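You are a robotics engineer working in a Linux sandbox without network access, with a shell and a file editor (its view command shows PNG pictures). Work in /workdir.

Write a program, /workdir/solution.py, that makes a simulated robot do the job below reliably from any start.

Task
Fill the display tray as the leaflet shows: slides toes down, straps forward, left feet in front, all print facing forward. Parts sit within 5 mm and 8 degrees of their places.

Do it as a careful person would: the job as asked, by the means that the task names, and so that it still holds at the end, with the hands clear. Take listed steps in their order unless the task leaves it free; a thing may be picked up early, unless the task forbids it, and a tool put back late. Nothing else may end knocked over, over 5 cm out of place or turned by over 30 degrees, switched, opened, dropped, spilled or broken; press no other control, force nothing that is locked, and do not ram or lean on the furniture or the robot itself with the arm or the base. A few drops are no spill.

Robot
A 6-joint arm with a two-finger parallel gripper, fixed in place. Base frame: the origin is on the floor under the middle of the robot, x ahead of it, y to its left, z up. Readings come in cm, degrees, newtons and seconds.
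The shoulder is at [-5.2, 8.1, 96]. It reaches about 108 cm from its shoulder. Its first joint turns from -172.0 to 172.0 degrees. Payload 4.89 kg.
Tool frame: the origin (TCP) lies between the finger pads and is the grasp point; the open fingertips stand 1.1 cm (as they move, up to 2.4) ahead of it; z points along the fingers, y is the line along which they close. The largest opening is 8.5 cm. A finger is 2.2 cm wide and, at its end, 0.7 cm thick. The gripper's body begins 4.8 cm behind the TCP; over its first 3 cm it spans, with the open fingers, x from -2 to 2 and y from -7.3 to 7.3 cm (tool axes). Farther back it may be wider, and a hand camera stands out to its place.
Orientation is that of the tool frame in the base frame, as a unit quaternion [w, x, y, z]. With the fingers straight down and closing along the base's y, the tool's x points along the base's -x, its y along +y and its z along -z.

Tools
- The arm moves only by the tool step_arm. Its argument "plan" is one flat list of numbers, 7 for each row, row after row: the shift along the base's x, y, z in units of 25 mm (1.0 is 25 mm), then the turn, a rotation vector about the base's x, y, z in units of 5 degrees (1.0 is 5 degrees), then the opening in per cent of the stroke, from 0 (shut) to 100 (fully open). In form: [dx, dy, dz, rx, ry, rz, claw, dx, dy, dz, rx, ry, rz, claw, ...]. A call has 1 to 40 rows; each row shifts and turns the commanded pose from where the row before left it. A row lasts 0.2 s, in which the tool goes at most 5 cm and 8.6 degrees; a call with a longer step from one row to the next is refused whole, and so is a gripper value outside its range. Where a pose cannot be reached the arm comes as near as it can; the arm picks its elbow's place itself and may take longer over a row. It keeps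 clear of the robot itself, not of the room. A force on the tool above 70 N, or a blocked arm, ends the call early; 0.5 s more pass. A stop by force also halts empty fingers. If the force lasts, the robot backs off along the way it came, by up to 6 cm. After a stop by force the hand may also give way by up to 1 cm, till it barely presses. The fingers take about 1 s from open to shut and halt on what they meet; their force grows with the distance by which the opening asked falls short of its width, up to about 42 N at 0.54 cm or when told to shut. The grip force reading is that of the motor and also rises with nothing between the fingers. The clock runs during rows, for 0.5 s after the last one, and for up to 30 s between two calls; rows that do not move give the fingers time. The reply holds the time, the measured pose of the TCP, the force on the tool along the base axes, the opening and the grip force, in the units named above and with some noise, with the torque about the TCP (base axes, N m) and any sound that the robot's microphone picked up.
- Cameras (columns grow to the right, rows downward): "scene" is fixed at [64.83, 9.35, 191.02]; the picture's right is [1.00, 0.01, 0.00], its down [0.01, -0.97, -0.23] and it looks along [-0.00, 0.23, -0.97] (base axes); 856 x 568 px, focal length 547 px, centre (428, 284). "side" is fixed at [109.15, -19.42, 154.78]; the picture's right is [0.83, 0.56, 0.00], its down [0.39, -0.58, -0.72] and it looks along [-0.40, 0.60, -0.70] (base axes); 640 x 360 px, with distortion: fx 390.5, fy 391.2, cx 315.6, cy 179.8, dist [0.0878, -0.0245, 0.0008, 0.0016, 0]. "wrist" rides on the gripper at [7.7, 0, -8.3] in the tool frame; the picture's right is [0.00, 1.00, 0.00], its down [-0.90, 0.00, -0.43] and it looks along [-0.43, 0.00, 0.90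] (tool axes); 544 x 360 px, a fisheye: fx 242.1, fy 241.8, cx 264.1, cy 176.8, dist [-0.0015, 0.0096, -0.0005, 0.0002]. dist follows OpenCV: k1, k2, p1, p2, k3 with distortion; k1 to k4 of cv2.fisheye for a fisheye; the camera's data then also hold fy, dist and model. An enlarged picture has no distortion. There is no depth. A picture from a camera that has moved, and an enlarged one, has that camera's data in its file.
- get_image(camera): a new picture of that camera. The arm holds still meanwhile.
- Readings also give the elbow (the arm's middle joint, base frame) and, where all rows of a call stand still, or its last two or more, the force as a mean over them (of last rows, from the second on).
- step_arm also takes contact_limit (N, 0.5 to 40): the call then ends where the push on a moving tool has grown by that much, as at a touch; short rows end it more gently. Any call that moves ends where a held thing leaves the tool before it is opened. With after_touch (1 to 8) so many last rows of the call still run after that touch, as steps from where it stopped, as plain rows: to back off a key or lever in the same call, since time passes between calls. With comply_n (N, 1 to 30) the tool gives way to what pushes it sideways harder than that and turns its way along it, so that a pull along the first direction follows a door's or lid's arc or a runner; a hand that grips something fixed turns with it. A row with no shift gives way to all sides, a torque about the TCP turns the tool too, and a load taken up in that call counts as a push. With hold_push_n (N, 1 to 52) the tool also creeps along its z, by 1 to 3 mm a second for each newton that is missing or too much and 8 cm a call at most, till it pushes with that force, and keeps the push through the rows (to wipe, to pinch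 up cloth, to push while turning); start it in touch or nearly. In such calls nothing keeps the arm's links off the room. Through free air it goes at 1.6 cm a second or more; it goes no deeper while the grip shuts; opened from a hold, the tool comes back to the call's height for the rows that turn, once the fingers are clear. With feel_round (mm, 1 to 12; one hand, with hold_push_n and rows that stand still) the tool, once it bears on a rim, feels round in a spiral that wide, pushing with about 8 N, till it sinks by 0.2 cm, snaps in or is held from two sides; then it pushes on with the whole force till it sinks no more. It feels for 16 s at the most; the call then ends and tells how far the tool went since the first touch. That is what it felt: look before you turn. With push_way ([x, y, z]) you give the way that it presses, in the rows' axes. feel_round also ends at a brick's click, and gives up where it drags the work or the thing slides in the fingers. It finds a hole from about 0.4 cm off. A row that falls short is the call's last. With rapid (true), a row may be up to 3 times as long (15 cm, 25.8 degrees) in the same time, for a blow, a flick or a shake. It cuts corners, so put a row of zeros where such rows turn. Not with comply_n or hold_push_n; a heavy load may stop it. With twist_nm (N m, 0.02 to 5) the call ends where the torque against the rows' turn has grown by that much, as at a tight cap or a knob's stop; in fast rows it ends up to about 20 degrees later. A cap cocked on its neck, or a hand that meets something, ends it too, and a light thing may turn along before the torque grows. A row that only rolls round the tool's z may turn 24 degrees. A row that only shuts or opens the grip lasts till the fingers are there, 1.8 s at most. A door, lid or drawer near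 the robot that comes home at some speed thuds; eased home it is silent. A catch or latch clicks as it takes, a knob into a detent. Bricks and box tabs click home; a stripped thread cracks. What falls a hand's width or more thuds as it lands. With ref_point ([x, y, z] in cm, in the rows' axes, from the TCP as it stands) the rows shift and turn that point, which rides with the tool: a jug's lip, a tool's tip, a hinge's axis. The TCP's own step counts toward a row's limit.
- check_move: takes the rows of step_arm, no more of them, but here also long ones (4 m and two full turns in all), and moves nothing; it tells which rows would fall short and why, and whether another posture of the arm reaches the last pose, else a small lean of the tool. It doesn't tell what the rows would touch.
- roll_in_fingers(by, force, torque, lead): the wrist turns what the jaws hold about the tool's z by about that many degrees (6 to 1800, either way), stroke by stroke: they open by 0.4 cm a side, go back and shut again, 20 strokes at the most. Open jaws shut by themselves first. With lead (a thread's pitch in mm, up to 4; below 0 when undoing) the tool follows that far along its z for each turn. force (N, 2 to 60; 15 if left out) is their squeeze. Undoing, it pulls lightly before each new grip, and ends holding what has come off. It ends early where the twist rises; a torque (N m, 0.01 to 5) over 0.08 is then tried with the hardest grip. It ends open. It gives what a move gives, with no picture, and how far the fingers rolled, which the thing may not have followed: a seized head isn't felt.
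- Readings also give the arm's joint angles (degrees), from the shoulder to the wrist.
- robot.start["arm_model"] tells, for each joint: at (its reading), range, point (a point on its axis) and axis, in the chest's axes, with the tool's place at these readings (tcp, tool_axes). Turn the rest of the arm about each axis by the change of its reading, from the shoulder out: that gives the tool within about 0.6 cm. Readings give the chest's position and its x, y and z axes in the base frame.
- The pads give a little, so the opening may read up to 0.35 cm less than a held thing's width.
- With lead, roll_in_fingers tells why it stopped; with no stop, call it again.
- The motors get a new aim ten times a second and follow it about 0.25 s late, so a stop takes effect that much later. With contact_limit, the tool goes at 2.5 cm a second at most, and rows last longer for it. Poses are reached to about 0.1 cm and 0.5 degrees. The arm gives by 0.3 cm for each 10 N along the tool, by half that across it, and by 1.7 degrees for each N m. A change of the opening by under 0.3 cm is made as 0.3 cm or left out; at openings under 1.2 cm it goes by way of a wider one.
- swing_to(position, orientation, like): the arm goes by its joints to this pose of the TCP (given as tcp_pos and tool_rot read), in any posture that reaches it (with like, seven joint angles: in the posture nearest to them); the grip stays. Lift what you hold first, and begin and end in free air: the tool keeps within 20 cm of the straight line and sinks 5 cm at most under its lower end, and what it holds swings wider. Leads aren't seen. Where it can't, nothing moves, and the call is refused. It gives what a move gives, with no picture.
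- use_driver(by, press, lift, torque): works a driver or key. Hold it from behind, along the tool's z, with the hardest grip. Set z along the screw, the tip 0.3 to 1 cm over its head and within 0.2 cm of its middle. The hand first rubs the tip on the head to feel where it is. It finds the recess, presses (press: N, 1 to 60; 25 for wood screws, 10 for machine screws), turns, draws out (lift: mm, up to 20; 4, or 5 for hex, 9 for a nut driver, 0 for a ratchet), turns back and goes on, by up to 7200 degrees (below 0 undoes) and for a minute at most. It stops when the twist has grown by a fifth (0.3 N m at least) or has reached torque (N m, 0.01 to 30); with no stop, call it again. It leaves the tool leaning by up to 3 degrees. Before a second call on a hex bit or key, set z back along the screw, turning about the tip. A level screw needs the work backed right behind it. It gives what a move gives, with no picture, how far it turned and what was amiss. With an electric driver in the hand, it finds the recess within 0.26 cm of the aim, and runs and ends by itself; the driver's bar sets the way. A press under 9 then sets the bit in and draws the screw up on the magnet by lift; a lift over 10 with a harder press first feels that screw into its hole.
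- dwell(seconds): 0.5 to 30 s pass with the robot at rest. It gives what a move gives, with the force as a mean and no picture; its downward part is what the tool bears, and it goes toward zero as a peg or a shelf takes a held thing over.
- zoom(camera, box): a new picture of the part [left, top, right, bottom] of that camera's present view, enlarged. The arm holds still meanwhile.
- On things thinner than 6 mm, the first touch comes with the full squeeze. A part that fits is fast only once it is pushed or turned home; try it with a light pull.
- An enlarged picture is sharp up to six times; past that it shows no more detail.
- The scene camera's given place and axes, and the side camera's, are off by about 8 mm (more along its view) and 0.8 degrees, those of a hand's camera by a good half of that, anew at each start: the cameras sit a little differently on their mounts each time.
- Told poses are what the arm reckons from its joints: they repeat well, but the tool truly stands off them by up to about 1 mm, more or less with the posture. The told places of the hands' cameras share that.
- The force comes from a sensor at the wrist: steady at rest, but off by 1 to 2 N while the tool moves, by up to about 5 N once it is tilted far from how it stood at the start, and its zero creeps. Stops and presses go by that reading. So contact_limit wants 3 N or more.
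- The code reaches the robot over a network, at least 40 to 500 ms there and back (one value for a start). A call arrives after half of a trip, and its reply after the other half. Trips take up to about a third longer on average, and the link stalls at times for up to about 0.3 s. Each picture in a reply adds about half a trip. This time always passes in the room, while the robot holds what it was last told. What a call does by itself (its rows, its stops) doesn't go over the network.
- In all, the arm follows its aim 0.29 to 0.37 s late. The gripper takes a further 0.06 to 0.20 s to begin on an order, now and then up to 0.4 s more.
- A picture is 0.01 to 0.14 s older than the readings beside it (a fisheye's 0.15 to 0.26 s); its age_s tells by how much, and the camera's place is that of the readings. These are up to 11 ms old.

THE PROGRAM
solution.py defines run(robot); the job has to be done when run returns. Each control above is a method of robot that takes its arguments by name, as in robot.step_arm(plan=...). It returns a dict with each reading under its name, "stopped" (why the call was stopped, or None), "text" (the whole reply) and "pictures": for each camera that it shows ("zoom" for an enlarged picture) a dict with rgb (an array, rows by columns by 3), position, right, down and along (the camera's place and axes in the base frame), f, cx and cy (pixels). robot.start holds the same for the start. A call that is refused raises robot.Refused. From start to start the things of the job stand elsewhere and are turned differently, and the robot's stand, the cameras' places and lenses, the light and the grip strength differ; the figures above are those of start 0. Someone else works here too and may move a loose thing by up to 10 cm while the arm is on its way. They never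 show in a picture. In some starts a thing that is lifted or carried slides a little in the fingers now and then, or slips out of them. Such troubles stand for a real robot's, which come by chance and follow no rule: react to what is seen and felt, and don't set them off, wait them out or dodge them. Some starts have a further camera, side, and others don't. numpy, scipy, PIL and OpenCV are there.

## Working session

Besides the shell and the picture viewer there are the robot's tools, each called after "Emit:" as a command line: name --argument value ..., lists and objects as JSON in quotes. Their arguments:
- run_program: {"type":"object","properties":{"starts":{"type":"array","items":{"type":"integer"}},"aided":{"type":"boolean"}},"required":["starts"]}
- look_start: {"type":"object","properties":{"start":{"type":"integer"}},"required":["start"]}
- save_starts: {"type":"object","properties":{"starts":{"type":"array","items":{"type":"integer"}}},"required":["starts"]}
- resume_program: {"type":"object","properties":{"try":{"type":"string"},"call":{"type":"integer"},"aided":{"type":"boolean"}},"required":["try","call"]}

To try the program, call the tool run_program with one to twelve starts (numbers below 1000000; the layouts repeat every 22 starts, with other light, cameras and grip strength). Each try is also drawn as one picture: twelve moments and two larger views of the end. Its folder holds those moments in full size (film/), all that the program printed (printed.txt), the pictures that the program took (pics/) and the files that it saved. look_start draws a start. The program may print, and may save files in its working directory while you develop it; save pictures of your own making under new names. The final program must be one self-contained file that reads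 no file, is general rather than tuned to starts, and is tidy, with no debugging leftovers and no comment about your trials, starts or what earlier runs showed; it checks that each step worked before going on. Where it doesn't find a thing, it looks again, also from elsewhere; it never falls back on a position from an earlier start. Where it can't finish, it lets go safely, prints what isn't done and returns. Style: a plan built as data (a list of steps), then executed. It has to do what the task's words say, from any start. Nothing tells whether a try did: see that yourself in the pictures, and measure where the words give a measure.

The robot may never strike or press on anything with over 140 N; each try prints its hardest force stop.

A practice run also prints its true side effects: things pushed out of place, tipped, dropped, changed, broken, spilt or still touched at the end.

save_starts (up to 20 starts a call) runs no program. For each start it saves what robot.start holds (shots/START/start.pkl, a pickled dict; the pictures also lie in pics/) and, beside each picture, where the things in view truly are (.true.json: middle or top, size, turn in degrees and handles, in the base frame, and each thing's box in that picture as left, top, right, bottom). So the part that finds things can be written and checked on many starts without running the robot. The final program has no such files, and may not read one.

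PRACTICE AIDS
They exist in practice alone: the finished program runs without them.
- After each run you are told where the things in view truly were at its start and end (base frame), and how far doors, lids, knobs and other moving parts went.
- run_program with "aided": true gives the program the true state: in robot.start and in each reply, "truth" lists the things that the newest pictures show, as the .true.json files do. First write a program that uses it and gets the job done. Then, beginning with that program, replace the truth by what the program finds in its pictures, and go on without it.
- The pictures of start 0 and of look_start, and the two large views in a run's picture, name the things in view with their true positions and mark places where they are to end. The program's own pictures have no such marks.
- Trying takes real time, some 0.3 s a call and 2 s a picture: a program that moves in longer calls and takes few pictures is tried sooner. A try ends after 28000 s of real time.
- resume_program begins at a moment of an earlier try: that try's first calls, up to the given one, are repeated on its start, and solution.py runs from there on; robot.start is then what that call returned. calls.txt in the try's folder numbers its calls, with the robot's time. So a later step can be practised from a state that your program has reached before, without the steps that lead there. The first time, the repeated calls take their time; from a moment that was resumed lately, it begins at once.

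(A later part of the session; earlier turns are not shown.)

```bash
cd /workdir && cat src/d_cell.py
```

```text
# ------------------------------------------------------------------------------ moving and looking

TABLE_BOX = (shift(z=TABLE), np.array([-200, -200, -9]), np.array([200, 200, 0]))


def dip(tool, *gaps):
    """How far the arm has to rise for the hand, at these openings, to stay clear of the table."""
    return max(0, 0.28 - clearance(tool, np.vstack([hand_balls(gap) for gap in gaps]), [TABLE_BOX]))


class Thing:
    """Boxes that the arm keeps off. A thing stands on the table, or rides on another or on the arm."""

    def __init__(self, cell, *bounds):
        self.cell, self.bounds = cell, np.array(bounds, float)
        self.base = self.local = None
        cell.things.append(self)

    @property
    def pose(self):
        return self.local if self.base is None else self.base.pose @ self.local

    def locate(self, pose, base=None):
        self.base, self.local = base, pose if base is None else inv(base.pose) @ pose

    def boxes(self, seen_from=np.eye(4)):
        return [(inv(seen_from) @ self.pose, *box) for box in self.bounds]

    def points(self, step):
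        return np.vstack([grid(*(span(a, b, step) for a, b in zip(*box))) for box in self.bounds])

    def height_at(self, pose):
        """How high over the table its lowest point is at this pose."""
        return apply(pose, self.points(99))[:, 2].min() - TABLE


class Cell:
    """The arm, its cameras and what is known to stand round it."""

    def __init__(self, robot):
        self.robot, self.arm = robot, Arm(robot)
        self.wrist, self.overhead = Camera(), Camera()
        self.things = []

    @property
    def held(self):
        return next((thing for thing in self.things if thing.base is self.arm), None)

    def obstacles(self, *but, seen_from=np.eye(4)):
        but = (self.held, *but)
        return [box for thing in self.things if thing.local is not None and thing not in but
                for box in thing.boxes(seen_from)]

    def balls(self, gap):
        """Balls that cover the hand and what it holds."""
        if not self.held:
            return hand_balls(gap)
        points = apply(self.held.local, self.held.points(3.0))
        return np.vstack([hand_balls(self.arm.width), np.c_[points, np.full(len(points), 0.3)]])

    def room(self, tool, gap, *but):
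        """How far the empty hand and the arm are, at this pose, from all but the given things."""
        return clearance(tool, hand_balls(gap), self.obstacles(*but)) if reachable(tool) else -99

    def travel(self, goal, gap=STROKE):
        """Go to a pose over whatever stands in between. An empty hand opens to gap on the way."""
        arm = self.arm
        arm.gap = arm.gap if self.held else gap
        balls, start = self.balls(max(gap, min(arm.width, STROKE))), arm.pose
        boxes = self.obstacles() + [TABLE_BOX]
        at_ends = min(2.5, clearance(start, balls, boxes), clearance(goal, balls, boxes))
        routes = []
        for level in range(0 if norm(at(goal) - at(start)) < 12 else 18, 50, 4):
            up, down = ([pose] + [drawn_in(shift(z=rise) @ pose)
                                  for rise in span(0, max(0, TABLE + level - at(pose)[2]), 3.5)[1:]]
                        for pose in (start, goal))
            across = sweep_round(up[-1], down[-1])
            lack = max(wanted - clearance(pose, balls, boxes)
                       for poses, wanted in ((up + down, at_ends), (across, 2.5)) for pose in poses)
            routes.append((lack, up[1:] + across + down[-2::-1]))
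            if lack < 0.1:
                break
        self.go(min(routes, key=lambda item: item[0])[1])

    def go(self, poses):
        if not self.arm.follow(poses):
            raise Trouble(f"the arm did not get through ({self.arm.stopped})")

    def rise(self, height, step=2.0):
        self.go([drawn_in(pose, 0.4) for pose in straight(self.arm.pose, shift(z=height) @ self.arm.pose, step)])

    def lower(self, *goals, limit=5.0):
        """Go down through the poses, or till the hand meets something. Returns the height that is left."""
        legs = zip((self.arm.pose, *goals), goals)
        self.arm.follow([pose for leg in legs for pose in straight(*leg, 0.5)], touch=limit)
        return at(self.arm.pose)[2] - at(goals[-1])[2]

    def snap(self, target, radius):
        """A picture from the hand of a point's surroundings."""
        local = apply(inv(self.arm.pose @ shift(*CAMERA) @ turn(Y, -CAMERA_TILT) @ turn(Z, 90)), target)
        lens = self.robot.start["pictures"]["wrist"]
        size = np.array(lens["rgb"].shape[1::-1])
        half = np.clip(lens["f"] * np.arctan(radius / norm(local)), 45, size[1] / 2 - 1)
        spot = (lens["cx"], lens["cy"]) + lens["f"] * np.arctan2(norm(local[:2]), local[2]) * unit(local[:2])
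        spot = np.clip(spot, half, size - half)
        reply = self.robot.zoom(camera="wrist", box=[float(v) for v in (*(spot - half), *(spot + half))])
        return View(reply["pictures"]["zoom"], self.wrist, self.arm.pose, self.arm.width)

    def look(self, target, azimuth, pitch, distance, radius, roll=0.0):
        """Point the hand's camera at a target along an azimuth, pitch away from straight down."""
        place = target + distance * apply(turn(Z, azimuth) @ turn(Y, -pitch), Z)
        for _ in range(60):
            ahead, back = unit(target - place), -heading(azimuth + roll)
            back = unit(back - ahead * (back @ ahead))
            tool = frame(place, np.c_[back, np.cross(ahead, back), ahead]) @ turn(Y, 13) @ shift(*-CAMERA)
            if solve_arm(tool)[1] < 1:
                place = place - outward(place)
            elif solve_arm(tool)[0][1] < JOINT_RANGE[1, 0]:
                place = place + 2 * outward(place)
            elif not reachable(tool):
                azimuth += 10 if solve_arm(tool)[0][5] > 0 else -10
                place = place + outward(place)
            elif clearance(tool, self.balls(STROKE), self.obstacles()) < 3:
                place = place + 1.5 * Z
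            else:
                self.travel(tool)
                return self.snap(target, radius)
        raise Trouble("there is no place to look from")

    def look_down(self, target, distance, radius):
        return self.look(target, bearing(outward(target)), 8, distance, radius)

    def look_about(self, target, azimuths, pitch, distance, radius):
        """Views of a point from above and from several sides."""
        return [self.look(target, bearing(outward(target)) + azimuth, pitch if azimuth else 5, distance, radius)
                for azimuth in azimuths]

    def look_overhead(self):
        rows, columns = self.robot.start["pictures"]["scene"]["rgb"].shape[:2]
        view = View(self.robot.zoom(camera="scene", box=[0, 0, columns, rows])["pictures"]["zoom"], self.overhead)
        self.overhead.balance([view])
        return view
```

```bash
cd /workdir && cat src/g_job.py && cat dev/wrap.py && cat dev/drop.py
```

```text
# ----------------------------------------------------------------------------------------- the job

class Job(Cell):
    """The tray, the parts and the steps that fill it."""

    def __init__(self, robot):
        super().__init__(robot)
        self.tray = Tray(self)
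        self.unknown = Thing(self, ((-130, -130, 0), (130, 130, 18)))
        self.unknown.locate(shift(z=TABLE))
        self.leaflet = Thing(self, *LEAFLET_BOUNDS)
        self.overview, self.busy_with = [], None
        long_stand, header_stand = (Thing(self, ((-10, -1.8, 0), (10, 1.8, 2.5))) for _ in range(2))
        rack = Thing(self, ((-5.6, -5.4, 0), (5.6, 5.4, 2.5)))
        rail = Thing(self, ((-14, -2, 0), (14, 2, 1)), ((-14, -0.4, 0), (14, 0.4, CLIP_ON_RAIL)))
        parts = [LongDivider(self, "long divider", long_stand), Header(self, "header", header_stand),
                 Star(self, "star", rail)]
        parts += [ShortDivider(self, f"{side} short divider", column, rack) for side, column in SHORT_SIDES.items()]
        parts += [Slide(self, f"{colour} {foot} slide", colour, foot) for colour in COLUMNS for foot in SOLE_Y]
        parts += [Clip(self, f"{colour} clip", colour, shift(x, WALL / 2 - TRAY_Y, RIM), rail)
                  for colour, x in COLUMNS.items()]
        self.parts = {part.name: part for part in parts}

    def find_tray(self):
        for azimuth in (None, 0, 45, 90, -45, -90):
            if azimuth is None:
                view = self.look_overhead()
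            else:
                view = self.look_down(SHOULDER + 70 * heading(azimuth) - 22 * Z, 48, 40)
            self.overview = self.tray.sight(view) and self.tray.calibrate()
            if self.overview:
                return
        raise Trouble("the tray is not to be found")

    def look_round(self, azimuth=0, pitch=12):
        return [self.tray.look(azimuth, pitch, 46, 34, spot=(x, 0, 2)) for x in (30, 0, -30)]

    def lookouts(self, part):
        """Fresh sets of views in which to look for a part."""
        if part.pose is not None:
            yield self.look_about(at(on_table(part.pose)), (0, 10), 35, 42, 28)
        for azimuth, pitch in ((0, 12), (25, 35)):
            self.overview = self.look_round(azimuth, pitch)
            yield self.overview

    def survey(self):
        self.overview += self.look_round()
        for name in ("header", "long divider", "middle short divider", "star"):
            self.parts[name].stand(self.parts[name].candidates(self.overview)[0])
        behind, yaws = apply(self.tray.pose, (36, 20, 0)), yaw_of(self.tray.pose) + span(-24, 24, 3)
        self.leaflet.locate(scan(self.overview, LEAFLET_PATTERN, behind, 14, yaws, 0.5)[0][1])
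        self.unknown.locate(None)
        spots = [(slide, pose) for slide in (self.parts[f"{colour} left slide"] for colour in COLUMNS)
                 for pose in slide.candidates(self.overview)[:2]]
        for slide, pose in sorted(spots, key=lambda spot: -bearing(outward(at(spot[1])))):
            slide.examine(pose)
        for colour in COLUMNS:
            self.parts[f"{colour} clip"].locate(self.parts["star"].pose)

    def bare_spots(self, part):
        """Poses, nearest first, at which a part's footprint lies on bare table."""
        half, step, centre = 120, 0.5, at(self.tray.pose)
        table = sum(plan_view(self.overview, name, shift(*centre), half, step)[0] for name in ("wood", *COLUMNS))
        taken = cv2.erode(cv2.blur(np.minimum(table, 1).astype(np.float32), (4, 4)), np.ones((4, 4))) < 0.55
        points = centre + step * (grid(range(2 * half + 1), range(2 * half + 1), [half])[:, [1, 0, 2]] - half)
        taken |= distance_to(points + 0.5 * Z, self.obstacles(part)).reshape(taken.shape) < 0.6
        spots, place = [], apply(part.pose, part.middle)
        for swing in range(-165, 181, 15):
            yaw, footprint = yaw_of(self.tray.pose) + swing, np.zeros((61, 61), np.uint8)
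            cv2.fillConvexPoly(footprint, np.int32(cv2.boxPoints(((30.5, 30.5), np.divide(part.footprint, step), yaw))), 1)
            bare = cv2.dilate(taken.astype(np.uint8), footprint, borderValue=1)[::4, ::4] == 0
            spots += [(norm(point - place) + abs(swing) / 8, shift(*point) @ turn(Z, yaw))
                      for point in points.reshape(*taken.shape, 3)[::4, ::4][bare]]
        return [pose for _, pose in sorted(spots, key=lambda item: item[0])]

    def draw_tray_near(self):
        """Slide the tray toward the robot if the header or the star could not be reached in their places."""
        tray, divider = self.tray, self.parts["long divider"]
        for _ in range(3):
            lack = 0.6 - min(solve_arm(shift(z=part.stages[-1][0][0]) @ part.target @ part.usual.pose)[1]
                             for part in (self.parts["header"], self.parts["star"]))
            if lack <= 0:
                return
            boxes, inward = self.obstacles(tray, divider, divider.holder), bearing(-outward(at(tray.pose)))
            points = apply(tray.pose, tray.points(1.5))
            ways = [(lack + 0.4) / np.cos(np.radians(a)) * heading(inward + a) for a in (0, 12, -12, 24, -24)]
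            tray.drag(max(ways, key=lambda way: min(2.5, distance_to(points + way, boxes).min())))
        raise Trouble("the tray stays out of reach")

    def install(self, *names):
        """Put those of these parts in their places that aren't there yet, the easiest first."""
        while waiting := [self.parts[name] for name in names if not self.parts[name].done]:
            if self.busy_with not in waiting:
                self.busy_with = max(waiting, key=lambda part: part.ease())
            if not any(self.busy_with.advance() for _ in range(12)):
                raise Trouble("it does not sit well")
            self.busy_with = None

    def review(self):
        """Look over the filled tray, and mark each part that doesn't seem to sit well as not done."""
        views = self.tray.views(((-50, 40), (0, 5), (0, 50), (50, 40)), 36, 22)
        for part in self.parts.values():
            part.done = isinstance(part, Divider) or part.judge(views)[1]

    def persist(self, action, arguments):
        """Do a step of the plan, and take it up again after each trouble. Returns the last trouble if it fails."""
        trouble = None
        for _ in range(TRIES):
            try:
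                if trouble:
                    self.recover()
                return action(self, *arguments)
            except Trouble as error:
                trouble = f"{self.busy_with.name}: {error}" if self.busy_with else str(error)
        return trouble

    def note_loss(self):
        """Feel whether the fingers still hold their part. If not, it is astray."""
        part = self.held
        if part:
            with suppress(EmptyHand):
                self.arm.grip(0)
                return
            part.locate(part.pose, astray=True)
        self.arm.grip(max(self.arm.gap, min(self.arm.width + 1.5, STROKE)))

    def recover(self):
        """After a trouble: get clear, and find the tray again."""
        self.note_loss()
        self.arm.follow([drawn_in(pose) for pose in straight(self.arm.pose, shift(z=6) @ self.arm.pose, 1.5)], touch=15)
        if self.unknown.pose is None:
            self.tray.find()

    def give_up(self):
        """Set down whatever the fingers hold, on bare table if it can be, and lift the hand clear."""
        self.note_loss()
        if part := self.held:
            with suppress(Trouble):
                way = next((at(spot) - apply(part.pose, part.middle) for spot in self.bare_spots(part)), np.zeros(3))
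                self.travel(drawn_in(shift(*way[:2], 4 - part.height_at(part.pose)) @ self.arm.pose))
            with suppress(Trouble):
                self.lower(shift(z=-part.height_at(part.pose)) @ self.arm.pose)
            part.locate(part.pose)
            self.arm.grip(STROKE)
        with suppress(Trouble):
            self.rise(10)


TRIES = 9
SHORT_DIVIDERS = [f"{side} short divider" for side in SHORT_SIDES]
RIGHT_FEET, LEFT_FEET, CLIPS = ([f"{colour} {kind}" for colour in COLUMNS] for kind in ("right slide", "left slide", "clip"))
PLAN = [
    ("find the tray", Job.find_tray, []),
    ("find the parts", Job.survey, []),
    ("long divider", Job.install, ["long divider"]),
    ("tray within reach", Job.draw_tray_near, []),
    ("short dividers", Job.install, SHORT_DIVIDERS),
    ("right feet in the back row", Job.install, RIGHT_FEET),
    ("left feet in the front row", Job.install, LEFT_FEET),
    ("size clips", Job.install, CLIPS),
    ("header", Job.install, ["header"]),
    ("star", Job.install, ["star"]),
    ("look over the tray", Job.review, []),
    ("put right what has shifted", Job.install, RIGHT_FEET + LEFT_FEET + CLIPS + ["header", "star"]),
]


def run(robot):
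    job = Job(robot)
    for number, (_, action, arguments) in enumerate(PLAN):
        if trouble := job.persist(action, arguments):
            job.give_up()
            print(f"Stopped ({trouble}). Not done: {', '.join(step[0] for step in PLAN[number:])}.")
            return
    print("The tray is filled.")


# ---- development logging
import pickle as _pk, sys as _sys, time as _tm, traceback as _tb
np.set_printoptions(suppress=True,linewidth=220,precision=2)
_LOG=open('log.txt','w'); _ST=dict(n=0,views=[],truth={},job=None,clock=0,fits=[],rel=None,sits=[])
def _p(*a): print(f"[{_ST['n']} {_ST['clock']:.0f}s]",*a,file=_LOG,flush=True)
def _d(a,b): d=inv(b)@a; return np.r_[at(d),rotation_vector(d)].round(2)
def _who(k=2):
    f=_sys._getframe(k); out=[]
    while f and len(out)<2:
        if f.f_code.co_name not in ('g','fit','scan','<genexpr>','<listcomp>','_tinit','<lambda>','_vinit'): out.append(f.f_code.co_name)
        f=f.f_back
    return '<'.join(out)
def _truth(T):
    j=_ST['job']; H=j and j.held
    for t in T or []:
        v=np.r_[t['centre'],t['yaw'],t['tilt']]; nm=t['name']
        if H and norm(v[:3]-apply(H.pose,H.bounds.mean((0,1))))<2.5 and (getattr(H,'colour','divider') in nm):
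            if _ST['rel'] is None or _ST['rel'][0] is not H: _ST['rel']=(H,None)
            rel=np.r_[apply(inv(j.arm.pose),v[:3]),v[4]-np.degrees(np.arccos(np.clip(H.pose[2,2],-1,1)))]
            if _ST['rel'][1] is not None and (norm(rel[:3]-_ST['rel'][1][:3])>.22): _p('   SLIP',H.name,_ST['rel'][1],rel)
            _ST['rel']=(H,rel); _p('   held',nm[:12],'centre err',apply(inv(H.pose),v[:3])-(H.bounds.max((0,1))+H.bounds.min((0,1)))/2,'tilt err',round(rel[3]))
            _ST['truth'].pop(nm,None); continue
        if 'short' in nm: continue
        o=_ST['truth'].get(nm)
        ch=o is not None and (norm(v[:3]-o[:3])>.25 or abs(v[3:]-o[3:]).max()>2)
        if ch: _p('   MOVED' if norm(v[:3]-o[:3])>1.5 else '   truth',nm[:14],v,'from',o)
        if o is None or ch: _ST['truth'][nm]=v
    if not H: _ST['rel']=None
class _Robot:
    def __init__(s,r): s._r=r; s.start=r.start; s.Refused=r.Refused
    def __getattr__(s,n):
        def f(**k):
            r=getattr(s._r,n)(**k); _ST['n']+=1; _ST['clock']=r.get('clock',_ST['clock'])
            if r.get('stopped'): _p('   STOP',r['stopped'][11:15],'touch' if 'changed by as' in r['stopped'] else r['stopped'][15:80],r.get('wrist_force'),'w',r['width'])
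            if n=='step_arm' and not r.get('stopped') and ('short' in r['text'] or 'reach' in r['text']): _p('   SHORT',r['text'][:400].replace('\n',' '))
            if n=='zoom': _ST['tr']=r.get('truth'); _truth(r.get('truth'))
            return r
        return f
_vi=View.__init__
def _vinit(s,picture,camera,tool=None,gap=None):
    _vi(s,picture,camera,tool,gap); s.k=len(_ST['views'])
    _ST['views'].append(dict(n=_ST['n'],pic={k:v for k,v in picture.items() if k!='rgb'},tool=tool,gap=gap,truth=_ST.get('tr'),who=_who(3),tray=None if _ST['job'] is None else _ST['job'].tray.pose))
View.__init__=_vinit
_fit=fit
def fit(views,cues,pose,spread,*a,**k):
    r=_fit(views,cues,pose,spread,*a,**k); _p('  fit',_who(),[v.k for v in views],_d(r[0],pose),round(r[1],2))
    _ST['fits'].append(dict(who=_who(),n=_ST['n'],part=_ST.get('part'),share=r[1],views=[v.k for v in views],start=pose,pose=r[0],held=k.get('held',False),marks=[cues(at(inv(inv(v.pose)@(v.tool@r[0] if k.get('held') else r[0])))) for v in views])); return r
_scan=scan
def scan(*a,**k):
    r=_scan(*a,**k); _p('  scan',_who(),a[1][0][0],[(round(s,2),at(p)[:2].round(1).tolist(),round(yaw_of(p))) for s,p in r]); return r
def _trace(cls,name,show):
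    f=getattr(cls,name)
    def g(s,*a,**k):
        r=f(s,*a,**k); t=show(s,a,r)
        if t!='': _p(' ',name,_who(),t)
        return r
    g.__name__=name; setattr(cls,name,g)
_trace(Cell,'lower',lambda s,a,r:f'left {r:.2f} off {_d(s.arm.pose,a[-1])} F {s.arm.force} w {s.arm.width}')
_trace(Arm,'grip',lambda s,a,r:f'{a[0]:.1f} -> {r}')
_trace(Slide,'choose_hold',lambda s,a,r:f'heel {HEEL_HOLDS.index(r[0])}' if r[1] is None else f'carry {CARRY_HOLDS.index(r[0])} room {s.room(r[0],s.pose):.1f} to {_d(r[1],s.cell.tray.pose)[[0,1,5]]}')
def _sat(s,a,r):
    T=[t for t in _ST.get('tr') or [] if norm(np.array(t['centre'])-apply(s.pose,(s.bounds.max((0,1))+s.bounds.min((0,1)))/2))<1.5 and getattr(s,'colour','divider') in t['name']]
    c=apply(inv(s.cell.tray.pose),np.array(T[0]['centre'])) if T else None
    return f"{s.name} {r} err {_d(s.pose,s.target)} true {c} {T and (round(T[0]['yaw']-yaw_of(s.cell.tray.pose)),T[0]['tilt'])}"
_trace(Part,'sits',_sat)
_ji=Job.__init__
def _jinit(s,robot): _ji(s,robot); _ST['job']=s
Job.__init__=_jinit
_ti=Trouble.__init__
def _tinit(s,*a): _ti(s,*a); _p('TROUBLE',a,_who())
Trouble.__init__=_tinit
def _save():
    j=_ST['job']; ix=lambda b: None if b is None else -1 if b is j.arm else j.things.index(b)
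    _pk.dump(dict(things=[(ix(t.base),t.local) for t in j.things],flags=[{k:getattr(t,k) for k in ('astray','done','home','ready') if hasattr(t,k)} for t in j.things],cam=(j.wrist.error,j.wrist.gain),overview=[v.k for v in j.overview],gap=j.arm.gap),open(f'state_{_ST["n"]:04d}.pkl','wb'))
_ip=Part.advance
def _ipart(part):
    if _ST.get('part')!=part.name: _p('STEP',part.name); _ST['part']=part.name
    _save(); return _ip(part)
Part.advance=_ipart
def _terr(s):
    c=apply(s.pose,s.middle); key=s.name.replace(' slide','-foot').replace(' clip',' size').split()[-2:]
    T=[t for v in _ST['views'][-4:] for t in v['truth'] or [] if all(k in t['name'] for k in key)]
    t=min(T,key=lambda t:norm(t['centre']-c)) if T else None
    return f"at {apply(inv(s.tray.pose),c).round(1)} tilt {np.degrees(np.arccos(np.clip(s.pose[2,2],-1,1))):.0f} true {t and t['tilt']} err {t and apply(inv(s.pose),t['centre'])-s.middle}"
_trace(Part,'hunt',lambda s,a,r:_terr(s))
_trace(Part,'best_hold',lambda s,a,r:f"cost {r[0].cost:.2f} gap {r[0].gap:.1f} tip {at(r[0].pose@shift(z=2.4)).round(1)} way {r[0].pose[:3,2].round(2)} world {r[1][:3,2].round(2)} room {s.cell.room(r[1],r[0].gap,s):.1f}")
_trace(Part,'mend',lambda s,a,r:s.mended)
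_trace(Part,'rest',lambda s,a,r:f"{apply(inv(s.tray.pose),at(r)).round(1)} z {r[:3,2].round(2)}")
_trace(Card,'held_side',lambda s,a,r:r)
_trace(Part,'judge',lambda s,a,r:f"{s.name} {r[1]} {None if r[0] is None else _d(r[0],s.target)}" if 'review' in _who(3) else '')
_run=run
def run(robot):
    t0=_tm.process_time()
    try: _run(_Robot(robot))
    except Exception: _p(_tb.format_exc()); print(_tb.format_exc()[-600:])
    _p('END cpu',round(_tm.process_time()-t0)); j=_ST['job']
    _pk.dump(dict(views=_ST['views'],fits=_ST['fits'],cam=(j.wrist.error,j.wrist.gain,j.overhead.error,j.overhead.gain),things=[(getattr(t,'name',None),t.pose) for t in j.things]),open('dev.pkl','wb'))


# ---- fault injection: let a held part fall at a chosen row
import random as _rnd
_DR=dict(left=None,rng=_rnd.Random())
_ga=_Robot.__getattr__
def _ga2(s,n):
    f=_ga(s,n)
    if n!='step_arm': return f
    def g(**k):
        j=_ST['job']; rows=np.array(k['plan']).reshape(-1,7)
        if _DR['left'] is None or not j or not j.held or j.arm.gap>0: return f(**k)
        moving=np.flatnonzero(abs(rows[:,:6]).sum(1)>0)
        if _DR['left']>=len(moving): _DR['left']-=len(moving); return f(**k)
        i=moving[_DR['left']]; _DR['left']=None
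        rows=np.vstack([rows,np.zeros((3,7))])[:i+3][:40]; rows[i:,6]=min(100,100*(j.arm.width+1.6)/STROKE)
        r=dict(f(plan=rows.ravel().tolist())); r['stopped']='stopped in row: the held thing left the tool'
        _p('INJECT',j.held.name,'at',apply(inv(j.tray.pose),at(j.held.pose))); return r
    return g
_Robot.__getattr__=_ga2
```

```bash
cd /workdir && sed -n 1,330p src/e_parts.py
```

```text
# ---------------------------------------------------------------------------------------- the tray

def yaw_of(pose):
    return bearing(pose[:3, 0])


def on_table(pose):
    return shift(*at(pose)[:2], TABLE) @ turn(Z, yaw_of(pose))


def face_grip(x, depth, flip=0, lean=0, tilt=0):
    """The tool's pose on an upright flat thing, with the pads on its faces, depth under its top.

    The tool leans within the thing's plane, and tilts out of it.
    """
    tool = shift(x, 0, -depth) @ DOWN @ turn(Z, flip) @ shift(z=-fingertip(0.3))
    return about((x, 0, 0.9 - depth), turn(Y, lean) @ turn(X, tilt)) @ tool


def tipped(pose, pivot, grip, spare=0.5):
    """The pose of an upright thing, tipped forward about a point as far as the arm's reach asks."""
    poses = [pose @ about(pivot, turn(X, angle)) for angle in range(40)]
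    return next((pose for pose in poses if solve_arm(pose @ grip)[1] >= spare), poses[-1])


class Tray(Thing):
    def __init__(self, cell):
        super().__init__(cell, *TRAY_WALLS)

    def look(self, azimuth, pitch, distance, radius, roll=0.0, spot=(0, 0, RIM)):
        return self.cell.look(apply(self.pose, spot), yaw_of(self.pose) + 90 + azimuth, pitch, distance, radius, roll)

    def sight(self, view):
        """Take the tray's rough pose from a wide view. Returns whether it shows there."""
        middle = at(view.pose) + view.pose[:3, 2] * (TABLE - at(view.pose)[2]) / view.pose[2, 2]
        (score, pose), = scan([view], TRAY_PATTERN, middle, 55, bearing(outward(middle)) + np.arange(-180, 0, 4), 0.6)
        self.locate(pose)
        return score > 0.4

    def calibrate(self):
        """Learn from several views of the tray how the hand's camera is mounted. Returns the views if they fit."""
        camera = self.cell.wrist
        views = [self.look(azimuth, pitch, distance, 20, roll) for azimuth, pitch, distance, roll in
                 ((0, 35, 36, 0), (0, 5, 32, 0), (0, 12, 32, -80), (-70, 35, 32, 0), (70, 35, 32, 0))]
        camera.balance(views)
        (_, pose), = scan(views, TRAY_PATTERN, at(self.pose), 12, yaw_of(self.pose) + np.arange(-20, 21, 2), 0.3)
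        error = np.zeros(6)
        for cues, reaches in ((tray_outline, (1.5, 1, 0.6, 0.4, 0.3)), (tray_rim, (0.25, 0.2, 0.15, 0.1, 0.1, 0.1))):
            numbers, share = adjust(views, cues, lambda v, view: inv(view.told @ nudge(error + v[6:])) @ pose @ nudge(v),
                                    ON_TABLE + (0.5, 0.5, 0.9, 0.6, 0.6, 0.6), reaches)
            pose, error = pose @ nudge(numbers), error + numbers[6:]
        self.locate(pose)
        if share > 0.45:
            camera.error = error
            return views

    def track(self, *views):
        """Bring the pose up to date. Returns False if the tray is not about where it was."""
        riders = [thing for thing in self.cell.things if thing.base in (self, self.cell.arm)]
        boxes = [box for thing in riders for box in thing.boxes(self.pose)]
        rough = fit(views, unhidden(tray_outline, boxes), self.pose, (0.5, 0.5, 0, 0, 0, 2), (0.8, 0.5, 0.3))[0]
        pose, share = max((fit(views, unhidden(tray_rim, boxes), start, (0.2, 0.2, 0, 0, 0, 1), (0.25, 0.15, 0.1, 0.1))
                           for start in (self.pose, rough)), key=lambda item: item[1])
        if share > 0.3:
            self.locate(pose)
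        return share > 0.3

    def find(self):
        """Look where the tray was last seen, then round that place from other sides."""
        if self.track(self.look(0, 5, 30, 19)):
            return
        last = self.pose
        for azimuth in (0, 40, -40):
            views = [self.look(azimuth, pitch, 44, 30) for pitch in (5, 35)]
            for _, pose in scan(views, TRAY_PATTERN, at(last), 22, yaw_of(last) + np.arange(-46, 47, 2), 0.3, 2):
                self.locate(fit(views, tray_outline, pose, ON_TABLE, (1.5, 1, 0.6))[0])
                if self.track(self.look(0, 5, 30, 19)):
                    return
                self.locate(last)
        raise Trouble("the tray is not to be found")

    def views(self, angles, distance, radius, spot=(0, 0, RIM)):
        """Views of a spot of the tray, with the tray's pose brought up to date."""
        for _ in range(2):
            views = [self.look(*pair, distance, radius, spot=spot) for pair in angles]
            if self.track(*views):
                break
            self.find()
        return views

    def drag(self, way):
        """Take the tray by its front wall and slide it over the table."""
        cell, wall = self.cell, shift(0, WALL / 2 - TRAY_Y, RIM) @ face_grip(0, 2.2)
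        cell.travel(shift(z=5) @ self.pose @ wall, 2.4)
        if not self.track(cell.snap(apply(self.pose, (0, 0, RIM)), 25)) or cell.lower(self.pose @ wall) > 0.5:
            raise Trouble("the fingers did not get onto the tray's wall")
        cell.arm.grip(0)
        cell.go(straight(cell.arm.pose, shift(*way) @ cell.arm.pose, 0.4))
        self.locate(shift(*way) @ self.pose)
        cell.arm.grip(2.4)
        cell.rise(6)
        self.find()


# --------------------------------------------------------------------------------------- the parts

@dataclass(eq=False)
class Hold:
    """A way to take a part: the tool's pose in the part's frame, the opening, and the part's width there."""
    pose: np.ndarray
    gap: float
    width: float = 0.3
    cost: float = 0.0


class Part(Thing):
    """A thing that is found, taken, put on its seat and looked at there.

    One that has fallen, or is not found where it should be, is astray: it is sought in any pose,
    and picked up by whichever of its holds the hand has room for.
    """

    stages = ()                                  # paths of (height over the seat, aim behind it), each after a look
    aims = ((0, 0), (0, 0), (-0.1, 0), (0.1, 0))  # further behind and aside, try by try
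    release = 1.5                                # by how much the fingers open there
    ends = (-1, 0.5)                             # between which heights over its end the last path has to stop
    tolerance = (0.45, 0.45, 0.5, 7, 7, 7)       # along and about its own axes
    lying = np.eye(4)                            # how it is best laid on the table
    sag = 1.2                                    # how much higher than planned the table may keep the fingers

    def __init__(self, cell, name, seat, *bounds):
        super().__init__(cell, *bounds)
        self.name, self.tray, self.seat = name, cell.tray, seat
        self.middle = (self.bounds.min((0, 1)) + self.bounds.max((0, 1))) / 2
        self.home = self.hold = None             # where it stood when it was taken, and by which hold
        self.ready = False                       # whether it can go to its seat as it is held
        self.astray = self.mended = self.done = False
        self.tried = []                          # tool poses with which it was picked up astray

    @property
    def grip(self):
        return inv(self.local)

    @property
    def target(self):
        return self.tray.pose @ self.seat

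    def locate(self, pose, base=None, astray=False):
        super().locate(pose, base)
        self.astray = astray

    def ease(self):
        return 0.0

    def advance(self):
        """Take the next step toward the seat. Returns whether the part sits well."""
        if self.astray:
            self.rescue()
        elif self.base is None:
            self.take()
        elif self.base is not self.tray and self.ready:
            self.put()
        elif self.base is not self.tray:
            self.set_down()
        elif not self.sits() and not self.astray:
            self.mend()
        return self.done

    def find(self):
        """Look where the part was last seen, then wider and from other sides."""
        if self.pose is not None and self.examine(self.pose):
            return
        for views in self.cell.lookouts(self):
            if any(self.examine(pose) for pose in self.candidates(views)):
                return
        self.astray = self.pose is not None
        raise Trouble("it is not to be found")

    def approach(self, tool, gap):
        """Come in along the fingers, gently."""
        arm, start = self.cell.arm, drawn_in(tool @ shift(z=-5), 0.5)
        self.cell.travel(start, gap)
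        arm.follow(straight(start, tool, 0.5), touch=6)
        if norm(at(arm.pose) - at(tool)) > 0.6:
            arm.follow(straight(arm.pose, start, 1.0))
            raise Trouble("the fingers met something on their way to it")

    def seize(self, hold, ready):
        self.hold, self.ready = hold, ready
        self.locate(self.pose, self.cell.arm)
        self.cell.arm.grip(0)

    def goal(self, height, behind=0.0, aside=0.0):
        """The tool's pose that has the held part this far over and behind its seat, and along its own x."""
        return shift(*(height * Z + behind * self.tray.pose[:3, 1])) @ self.target @ shift(aside) @ self.grip

    @property
    def entry(self):
        return self.goal(*self.stages[0][0])

    def bring(self):
        self.cell.travel(drawn_in(self.entry, 0.5))

    def put(self):
        """Lower the part to its seat. Where it catches, lift it, look again and aim a little differently."""
        self.bring()
        for aim in self.aims:
            if all(self.feed(stage, *aim) for stage in self.stages):
                return self.let_go(self.target, self.tray)
            self.cell.rise(max(0, (at(self.entry) - at(self.cell.arm.pose))[2]), 1.0)
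        self.ready = False
        raise Trouble("it catches on its way in")

    def feed(self, stage, further, aside):
        self.align()
        start, *path = (self.goal(height, behind + further, aside) for height, behind in stage)
        self.cell.arm.settle(start)
        low, high = self.ends if stage is self.stages[-1] else Part.ends
        return low < self.cell.lower(*path) < high

    def let_go(self, pose, base=None):
        self.cell.arm.grip(self.hold.width + self.release)
        self.locate(pose, base)
        self.cell.rise(6.5)

    def judge(self, views):
        """Measure the part on its seat. Returns its pose, None if it doesn't show there, and whether it sits well."""
        pose, share = self.measure(views)
        error = inv(self.target) @ pose
        close = all(abs(np.r_[at(error), rotation_vector(error)]) < self.tolerance)
        return (pose, close) if share > 0.3 else (None, False)

    def sits(self):
        """Look at the part on its seat, and tell whether it sits well."""
        spot = np.maximum(at(self.seat), (-99, -99, RIM))
        pose, self.done = self.judge(self.tray.views(self.checks, 28, 18, spot))
        if pose is None:
            self.locate(self.pose, astray=True)
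        elif self.done or not self.astray:
            self.locate(pose, self.tray)
        return self.done

    def mend(self):
        """Take hold of a part that is nearly seated. Move it home or, every other time, lift it out again."""
        self.approach(self.pose @ self.mending.pose, self.mending.gap)
        self.seize(self.mending, True)
        self.mended = not self.mended
        if self.mended:
            self.cell.lower(self.goal(0), limit=8)
            self.let_go(self.target, self.tray)
        else:
            self.cell.rise(self.stages[0][0][0], 1.0)

    def rescue(self):
        """See whether the part has fallen onto its seat or back to where it stood. If not, seek it and pick it up."""
        def near(pose):
            return pose is not None and norm((at(pose) - at(self.pose))[:2]) < 8

        if near(self.target) and self.sits() or near(self.home) and self.examine(self.home):
            return
        self.hunt()
        if self.lies_well() and self.examine(on_table(self.pose)):
            return
        hold, tool = self.best_hold()
        self.tried.append(tool)
        self.approach(tool, hold.gap)
        self.seize(hold, False)
        self.cell.rise(4, 0.5)

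    def lies_well(self):
        return False

    def hunt(self):
        """Find the part round the place where it was lost, however it lies."""
        cell, size = self.cell, norm(self.bounds.max((0, 1)) - self.middle)
        seeds = [shift(z=-share * self.height_at(self.pose)) @ self.pose for share in (0, 0.4, 0.8, 1.2)]
        spot = np.r_[apply(self.pose, self.middle)[:2], TABLE + 5]
        flips = [about(self.middle, turn(*flip)) for flip in ((X, 0), (X, 180), (Y, 180), (Z, 180), (Y, 90), (Y, -90))]
        boxes = cell.obstacles(self)
        decoys = [box for part in cell.parts.values() if part is not self and part.pose is not None
                  and self.colour and part.colour == self.colour for box in part.boxes()]
        for azimuths, distance, radius in (((-100, -45, 0, 45, 100), 40, 24), ((-70, 0, 20, 70), 48, 40)):
            wide = cell.look_about(spot, azimuths, 40, distance, radius)
            for rough in Hunt(self.appearance, wide, boxes, decoys).best(seeds, 2):
                views = cell.look_about(apply(rough, self.middle), (80, 10, 0, -80), 42, 20 + size, 3 + 1.2 * size)
                hunt = Hunt(self.appearance, views, boxes, decoys)
                poses = hunt.best([rough @ flip for flip in flips], 3)
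                fits = [fit(views, unhidden(self.loose_cues, cell.obstacles(self, seen_from=pose)), pose, (1, 1, 1, 8, 8, 8))
                        for pose in [rough, *poses[1:]] + [poses[0] @ flip for flip in flips]]
                pose, share = max(fits, key=lambda item: item[1] + hunt.score(item[0][None])[0])
                if share > 0.45 and hunt.score(pose[None])[0] > 0.1:
                    return self.locate(pose, astray=True)
        raise Trouble("it is not to be found")

    def leaves_room(self, grip, gap):
        """Whether the open hand stays clear of the part itself."""
        balls = hand_balls(gap)
        return all(distance_to(apply(grip, balls[:, :3]), [(np.eye(4), *box) for box in self.bounds]) > balls[:, 3])

    def best_hold(self):
        """The hold for which the hand has most room, and the tool's pose for it."""
        cell, options = self.cell, []
        for hold in self.holds:
            tool = self.pose @ hold.pose
            if tool[2, 2] > -0.25 or not reachable(tool) or (rise := dip(tool, hold.gap, hold.width)) > self.sag:
                continue
            tool = shift(z=rise) @ tool
            again = sum(norm(at(tool) - at(other)) < 3 and tool[:3, 2] @ other[:3, 2] > 0.9 for other in self.tried)
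            options.append((hold.cost + 0.6 * (1 + tool[2, 2]) + 0.3 * rise + 0.5 * again, hold, tool))
        best = (-99, None, None)
        for cost, hold, tool in sorted(options, key=lambda option: option[0]):
            if 0.8 - cost > best[0]:
                way = [tool @ shift(z=-back) for back in (0, 2.5, 5)] + [shift(z=4) @ tool @ shift(z=-5)]
                room = min(0.8, *(cell.room(drawn_in(pose, 0.5), hold.gap, self) for pose in way))
                if room > -0.6 and room - cost > best[0]:
                    best = (room - cost, hold, tool)
        if best[1] is None:
            raise Trouble("the hand has no room to take it")
        return best[1:]

    def laid(self, grip):
        """The ways to lay the part down from this grip, the truest first; from a slanting one it topples flat."""
        poses = [turn(axis, angle) @ self.lying @ shift(*-self.middle)
                 for angle in (0, 25, -25, 50, -50, 65, -65) for axis in (X, Y)]
        return [(k, pose) for k, pose in enumerate(poses) if k != 1 and (pose @ grip)[2, 2] < -0.3]

    def rest(self):
        """A pose on bare table in which the hand can leave the part."""
```

```bash
cd /workdir && sed -n 331,650p src/e_parts.py
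```

```text
        spots = self.cell.bare_spots(self)
        for (_, laid), spot in product(self.laid(self.grip), spots[::1 + len(spots) // 600]):
            pose = shift(z=-self.height_at(spot @ laid)) @ spot @ laid
            rise = dip(pose @ self.grip, self.hold.gap)
            if rise < 1.5 and self.cell.room(shift(z=rise) @ pose @ self.grip, self.hold.gap) > 1.5:
                return shift(z=rise) @ pose
        raise Trouble("there is no room to lay it down")

    def lay(self, pose):
        cell = self.cell
        cell.travel(drawn_in(shift(z=4) @ pose @ self.grip, 0.5))
        cell.lower(pose @ self.grip, limit=4)
        cell.arm.grip(self.hold.gap)
        self.locate(pose)
        cell.go([drawn_in(tool, 0.5) for tool in straight(cell.arm.pose, cell.arm.pose @ shift(z=-6), 1.5)])


class Upright(Part):
    """A flat part that stands upright in a holder and is pinched by its faces."""

    checks = ((0, 5), (25, 45))
    play = (0.05, 0.2, 0.05, 0, 0.3, 0.5)        # how far it may seem to lie off its grip

    def __init__(self, cell, name, seat, holder, *bounds):
        super().__init__(cell, name, seat, *bounds)
        self.holder, self.half, self.height = holder, self.bounds[..., 0].max(), -self.bounds[..., 2].min()

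    def take(self):
        self.find()
        cell, grip, self.home = self.cell, self.usual.pose, self.pose
        fingers = at(grip @ shift(z=fingertip(0.3)))
        cell.travel(tipped(shift(z=4.5) @ self.pose, fingers, grip) @ grip, self.usual.gap)
        view = cell.snap(at(self.pose), 9)
        pose, share = fit([view], self.cues, self.pose, (0.1, 0.5, 0, 0, 0, 1), (0.4, 0.3, 0.2, 0.12))
        if share < 0.4:
            raise Trouble("it has moved")
        if cell.lower(tipped(pose, fingers, grip) @ grip) > 0.5:
            raise Trouble("the fingers met something over it")
        self.locate(tipped(pose, (0, -1.8, TABLE - at(pose)[2]), grip, 1.3))
        cell.go(straight(cell.arm.pose, self.pose @ grip, 0.5, 1.5))
        self.seize(self.usual, True)
        cell.go(straight(cell.arm.pose, cell.arm.pose @ shift(z=-3), 1.0))

    def seize(self, hold, ready):
        """The pads turn the part square to themselves, and bring it to the middle."""
        super().seize(hold, ready)
        across = max(self.local[:3, :2].T, key=lambda axis: abs(axis[1]))
        axis = np.cross(across * np.sign(across[1]), Y)
        self.local = about((0, 0, 1.5), turn(unit(axis), np.degrees(np.arcsin(norm(axis))))) @ self.local
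        self.local[1, 3] = 0

    def align(self):
        """Measure the held part and the tray in one picture, so that the camera's errors cancel."""
        view = self.cell.snap(at(self.pose) - self.height * Z, 30)
        if not self.tray.track(view):
            raise Trouble("the tray has moved")
        local, share = fit([view], self.cues, self.local, self.play, (0.3, 0.2, 0.12, 0.08), held=True)
        self.local = local if share > 0.4 else self.local


# --------------------------------------------------------------------------------------- the cards

class Card(Upright):
    colour, sag, ends = None, 0.15, (-1, 3)
    aims = ((0, 0), (0, 0.25), (0, -0.25), (-0.1, 0), (0.1, 0))

    def __init__(self, cell, name, seat, holder, ring, slots, front=None):
        half, _, bottom = ring[2]
        super().__init__(cell, name, seat, holder, ((-half, -0.2, bottom), (half, 0.2, 0)))
        self.appearance, self.loose_cues = card_appearance(ring, slots, front), card_cues(ring, slots)
        self.footprint, self.mending = (2 * half + 2, 5), self.usual

    def stand(self, pose):
        self.locate(pose)
        self.holder.locate(on_table(pose))

    def measure(self, views):
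        return fit(views, self.seated_cues, self.target, (0.5, 0.5, 0.5, 4, 4, 4))

    def rim(self, side):
        """The middle of the edge that lies this many degrees round from the top, half its length, and the way across."""
        half, across = (self.half, self.height) if side % 180 == 0 else (self.height / 2, 2 * self.half)
        return shift(z=-self.height / 2) @ turn(Y, side) @ shift(z=across / 2), half, across

    @cached_property
    def holds(self):
        holds = []
        for side in (0, 90, -90, 180):
            rim, half, _ = self.rim(side)
            for x, flip, lean, tilt in product(span(1.9 - half, half - 1.9, 3.6), (0, 180), (0, 25, -25, 45, -45),
                                               (0, 18, -18, 35, -35)):
                pose, gap = rim @ face_grip(x, 1.9, flip, lean, tilt), 1.7 + abs(tilt) / 40
                if self.leaves_room(pose, gap):
                    holds.append(Hold(pose, gap, cost=abs(side) / 400 + abs(x) / 50 + abs(lean) / 300 + abs(tilt) / 70))
        return holds

    def held_side(self):
        """The edge over which the fingers reach."""
        def remoteness(side):
            tool = inv(self.rim(side)[0]) @ self.grip @ shift(z=fingertip(0.3))
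            return 3 * tool[2, 2] - at(tool)[2] + abs(side) / 150
        return min((0, 90, -90, 180), key=remoteness)

    def set_down(self):
        """Stand the card on the table and slide the loosened fingers along its edge: to the corner that is nearer
        the top or, on the top edge, to the usual hold."""
        if self.symmetric and self.local[1, 1] < 0:
            self.local = self.local @ turn(Z, 180)
        cell, side = self.cell, self.held_side()
        rim, half, across = self.rim(side)
        flip, way = 180 * (self.local[1, 1] < 0), -np.sign(side)
        grip = rim @ face_grip(way * (half - 1.9), 1.9, flip, way * 45) if side else self.usual.pose @ turn(Z, flip)
        path = [self.grip] + straight(self.grip, grip, 0.8, 4)
        for spot in cell.bare_spots(self):
            pose = spot @ shift(z=across) @ inv(rim)
            if all(cell.room(shift(z=z) @ pose @ tool, 1.3) > 2 for tool in path[::-4] + path[:1] for z in (0, 4)):
                break
        else:
            raise Trouble("there is no room to stand it")
        cell.travel(shift(z=3) @ pose @ self.grip)
        if cell.lower(shift(z=-1.5) @ pose @ self.grip, limit=3.5) > 3.5:
            raise Trouble("it met something over the table")
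        cell.arm.grip(1.3)
        self.locate(pose, astray=True)
        cell.go([pose @ tool for tool in path[1:]])
        self.seize(self.usual, not side)
        cell.rise(3)


class Divider(Card):
    symmetric = True

    def __init__(self, cell, name, seat, holder, half, slots):
        super().__init__(cell, name, seat @ shift(z=FLOOR + DIVIDER_HEIGHT), holder, card_ring(half, DIVIDER_HEIGHT, 0), slots)
        self.cues, self.seated_cues = divider_cues(half), divider_cues(half, 2)

    def examine(self, pose):
        views = [self.cell.look(at(pose) - Z, yaw_of(pose) + azimuth, *rest) for azimuth, *rest in self.looks]
        (_, pose), = scan(views, divider_pattern(self.half), at(pose), 1.6, yaw_of(pose) + span(-4, 4, 0.5), 0.07)
        pose, share = fit(views, self.cues, pose @ shift(z=STAND + self.height), (1, 1, 0, 0, 0, 3),
                          (0.5, 0.3, 0.2, 0.12, 0.12))
        if share > 0.6:
            self.stand(pose)
        return share > 0.6


class LongDivider(Divider):
    looks = ((90, 40, 27, 17), (90, 0, 27, 17))
    usual = Hold(face_grip(3.4, 2.5), 2.5)
    stages = ([(11.4, 0), (6.6, 0)], [(6.6, 0), (-0.1, 0)])
    tolerance = (0.45, 0.45, 0.5, 5, 1.5, 1.5)

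    def __init__(self, cell, name, stand):
        super().__init__(cell, name, shift(0, DIVIDER_Y), stand, LONG, LONG_SLOTS)

    def candidates(self, views):
        found = scan(views, divider_pattern(LONG), at(self.tray.pose), 35, np.arange(180), 0.14, 3)
        return [pose @ turn(Z, 0 if pose[:3, 1] @ outward(at(pose)) > 0 else 180) @ shift(z=STAND + self.height)
                for _, pose in found]


class ShortDivider(Divider):
    looks = ((-80, 35, 24, 11), (0, 5, 22, 11))
    usual = Hold(face_grip(-2.5, 2.2), 1.8)
    stages = ([(11.4, 0), (-0.1, 0)],)

    def __init__(self, cell, name, column, rack):
        super().__init__(cell, name, shift(column * COLUMN, DIVIDER_Y) @ turn(Z, 90), rack, SHORT, SHORT_SLOTS)
        self.in_rack = shift(0, -column * RACK_PITCH, STAND + DIVIDER_HEIGHT)

    def racked(self):
        return [part for part in self.cell.parts.values()
                if isinstance(part, ShortDivider) and part.base is None and (part is self or not part.astray)]

    def candidates(self, views):
        pattern = divider_pattern(SHORT, [at(part.in_rack)[1] for part in self.racked()])
        yaws = yaw_of(self.tray.pose) + np.arange(-10, 150, 2)
        return [pose @ self.in_rack for _, pose in scan(views, pattern, at(self.tray.pose), 60, yaws, 0.14, 3)]

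    def stand(self, pose):
        self.holder.locate(pose @ inv(self.in_rack))
        for part in self.racked():
            part.locate(self.holder.pose @ part.in_rack)


class Header(Card):
    symmetric = False
    usual = Hold(face_grip(0, 2.8), 4.0)
    cues = seated_cues = staticmethod(header_cues)
    tolerance = (0.45, 0.7, 0.45, 5, 3, 3)
    stages = ([(6.4, -0.2), (5.0, -0.2)], [(5.0, 0.08), (-0.1, 0.08)])

    def __init__(self, cell, name, stand):
        super().__init__(cell, name, shift(0, SLOT_Y, SLOT_FLOOR + HEADER_HEIGHT), stand,
                         card_ring(HEADER, HEADER_HEIGHT, 1.3), [], HEADER_FRONT)

    def candidates(self, views):
        found = scan(views, HEADER_PATTERN, at(self.tray.pose), 40, yaw_of(self.tray.pose) + np.arange(-70, 70, 2), 0.3)
        return [pose @ shift(z=STAND + self.height) for _, pose in found]

    def examine(self, pose):
        views = [self.cell.look(at(pose) - 5 * Z, yaw_of(pose) + azimuth, pitch, 34, 19)
                 for azimuth, pitch in ((75, 50), (110, 25))]
        (_, pose), = scan(views, HEADER_PATTERN, at(pose), 3, yaw_of(pose) + span(-6, 6, 1), 0.2)
        pose, share = fit(views, header_cues, pose @ shift(z=STAND + self.height), (1, 1, 0.1, 2, 0, 4),
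                          (1, 0.7, 0.5, 0.3, 0.2, 0.12))
        if share > 0.55:
            self.stand(pose)
        return share > 0.55

    def reached(self, foot, spare=0.5):
        """The tool's pose that has the card's lower edge at foot, with the card tipped as far as the reach asks."""
        return tipped(foot @ shift(z=self.height), -self.height * Z, self.grip, spare) @ self.grip

    def goal(self, *aim):
        return self.reached(super().goal(*aim) @ self.local @ shift(z=-self.height))

    def bring(self):
        """Lift the card and come in from behind, over the back wall."""
        end = self.target @ shift(0, 0.6, 7 - self.height)
        foot = self.pose @ shift(z=-self.height)
        if apply(inv(end), at(foot))[1] < -2 or norm((at(foot) - at(self.home))[:2]) > 25:
            foot = end @ shift(0, 4, 2)
            self.cell.travel(self.reached(foot, 0.8))
        start = shift(z=at(foot)[2] - TABLE) @ on_table(foot)
        above = shift(z=max(0, at(end)[2] - at(start)[2])) @ start
        self.cell.go([self.reached(foot, 0.8) for foot in straight(start, above, 1.5) + straight(above, end, 1.5, 3)])


# --------------------------------------------------------------------------------------- the clips

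def end_grip(height, width, tilt=0, flip=0):
    """Across a clip's width, with the fingertips at this height, and the tool tilted toward the front."""
    tool = shift(z=height) @ DOWN @ turn(Z, 90 + flip) @ shift(z=-fingertip(width))
    return Hold(about((0, 0, height + 0.6), turn(X, tilt)) @ tool, width + 1.4, width)


class Clip(Upright):
    usual, mending = Hold(face_grip(0, 0.75), 2.4, 0.7), end_grip(-0.3, 2 * CLIP_HALF)
    across = (-1.8, 2 * CLIP_HALF)               # where, and how wide, it is taken when it lies astray
    stages = ([(3.4, -0.3), (2.15, -0.3), (2.15, 0.12), (1.3, 0.12)],)
    checks, ends, release = ((0, 50),), (-1, 0.3), 0.6
    play = (0.6, 0.2, 0.6, 0, 6, 1)
    lying, footprint = turn(X, -90), (10, 10)

    def __init__(self, cell, name, colour, seat, rail):
        body = np.vstack(clip_parts(colour))
        super().__init__(cell, name, seat @ shift(z=CLIP_BLOCK), rail, (body.min(0), body.max(0)))
        self.colour, self.appearance = colour, clip_appearance(colour)
        self.cues = self.loose_cues = clip_cues(colour)

    def candidates(self, views):
        yaws = yaw_of(self.tray.pose) + np.arange(-90, 90, 10)
        (_, star), = scan(views, clip_pattern("red", CLIP_ON_RAIL), at(self.tray.pose), 45, yaws, 0.2)
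        self.holder.locate(star @ shift(-2 * RAIL_PITCH))
        return [star @ shift(z=CLIP_ON_RAIL)]

    def stand(self, pose):
        self.locate(pose)

    def examine(self, _):
        """Look for the clip along the rail."""
        cell, rail, pattern = self.cell, self.holder.pose, clip_pattern(self.colour, CLIP_ON_RAIL)
        views = [cell.look(at(rail) + 3 * Z, yaw_of(rail) + 90, 45, 26, 19)]
        (score, pose), = scan(views, pattern, at(rail), 16, yaw_of(rail) + span(-24, 24, 6), 0.15)
        if score < 0.6:
            return False
        views.append(cell.look(at(pose) + 4 * Z, yaw_of(pose) + 180, 12, 18, 6))
        (_, pose), = scan(views, pattern, at(pose), 1.5, yaw_of(pose) + span(-9, 9, 3), 0.1)
        pose, share = fit(views, self.cues, pose @ shift(z=CLIP_ON_RAIL), (1, 1, 0, 0, 0, 6), (0.4, 0.3, 0.2, 0.12, 0.12))
        if share > 0.45:
            self.locate(pose)
            self.holder.locate(on_table(pose) @ shift(apply(inv(pose), at(rail))[0]))
        return share > 0.45

    def align(self):
        close = self.cell.snap(at(self.pose) - 2 * Z, 6)
        if not self.tray.track(close, self.cell.snap(at(self.pose), 30)):
            raise Trouble("the tray has moved")
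        play = self.play if self.hold is self.usual else (0.05, 0.2, 0.3, 4, 0, 0)
        local, share = fit([close], self.cues, self.local, play, (0.7, 0.4, 0.3, 0.2, 0.12, 0.08), held=True)
        self.local = local if share > 0.4 else self.local

    def measure(self, views):
        return fit(views, lambda eye: [(self.colour, CLIP_FACE)], self.target, (0.7, 0, 0.7, 0, 4, 0),
                   (1.4, 0.8, 0.5, 0.3, 0.2, 0.12))

    def fits_seat(self, grip):
        return -0.05 < grip[1, 2] < 0.8 and grip[2, 2] < 0

    @cached_property
    def holds(self):
        holds = [end_grip(*self.across, tilt, flip) for tilt in range(-165, 181, 15) for flip in (0, 180)]
        return [replace(hold, cost=0 if self.fits_seat(hold.pose) else 0.5 + self.laid(hold.pose)[0][0] / 25)
                for hold in holds if self.laid(hold.pose)]

    def seize(self, hold, ready):
        super().seize(hold, self.fits_seat(hold.pose))

    def set_down(self):
        self.lay(self.rest())
        self.astray = True


class Star(Clip):
    """The header leans either way in its slot, so the star's long leg first pushes it to the back."""

    usual = mending = Hold(face_grip(0, -1.4), 2.4, 0.7)
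    across = (STAR_MIDDLE - 0.6, 2 * STAR_RADIUS)
    stages = ([(3.4, -0.7), (2.15, -0.7), (2.15, 0.45), (1.0, 0.45), (-0.7, 0.15)],)
    ends, tolerance = (0.3, 1.2), (0.45, 0.7, 0.45, 8, 8, 8)

    def __init__(self, cell, name, rail):
        super().__init__(cell, name, "red", shift(STAR_X, SLOT_Y, SLOT_FLOOR + HEADER_HEIGHT), rail)

    def goal(self, *aim):
        return tipped(super().goal(*aim) @ self.local, -2.2 * Z, self.grip) @ self.grip

    def measure(self, views):
        return fit(views, self.cues, self.target, (0.7, 0.1, 0.7, 0, 4, 0), (1.4, 0.8, 0.5, 0.3, 0.2, 0.12))
```

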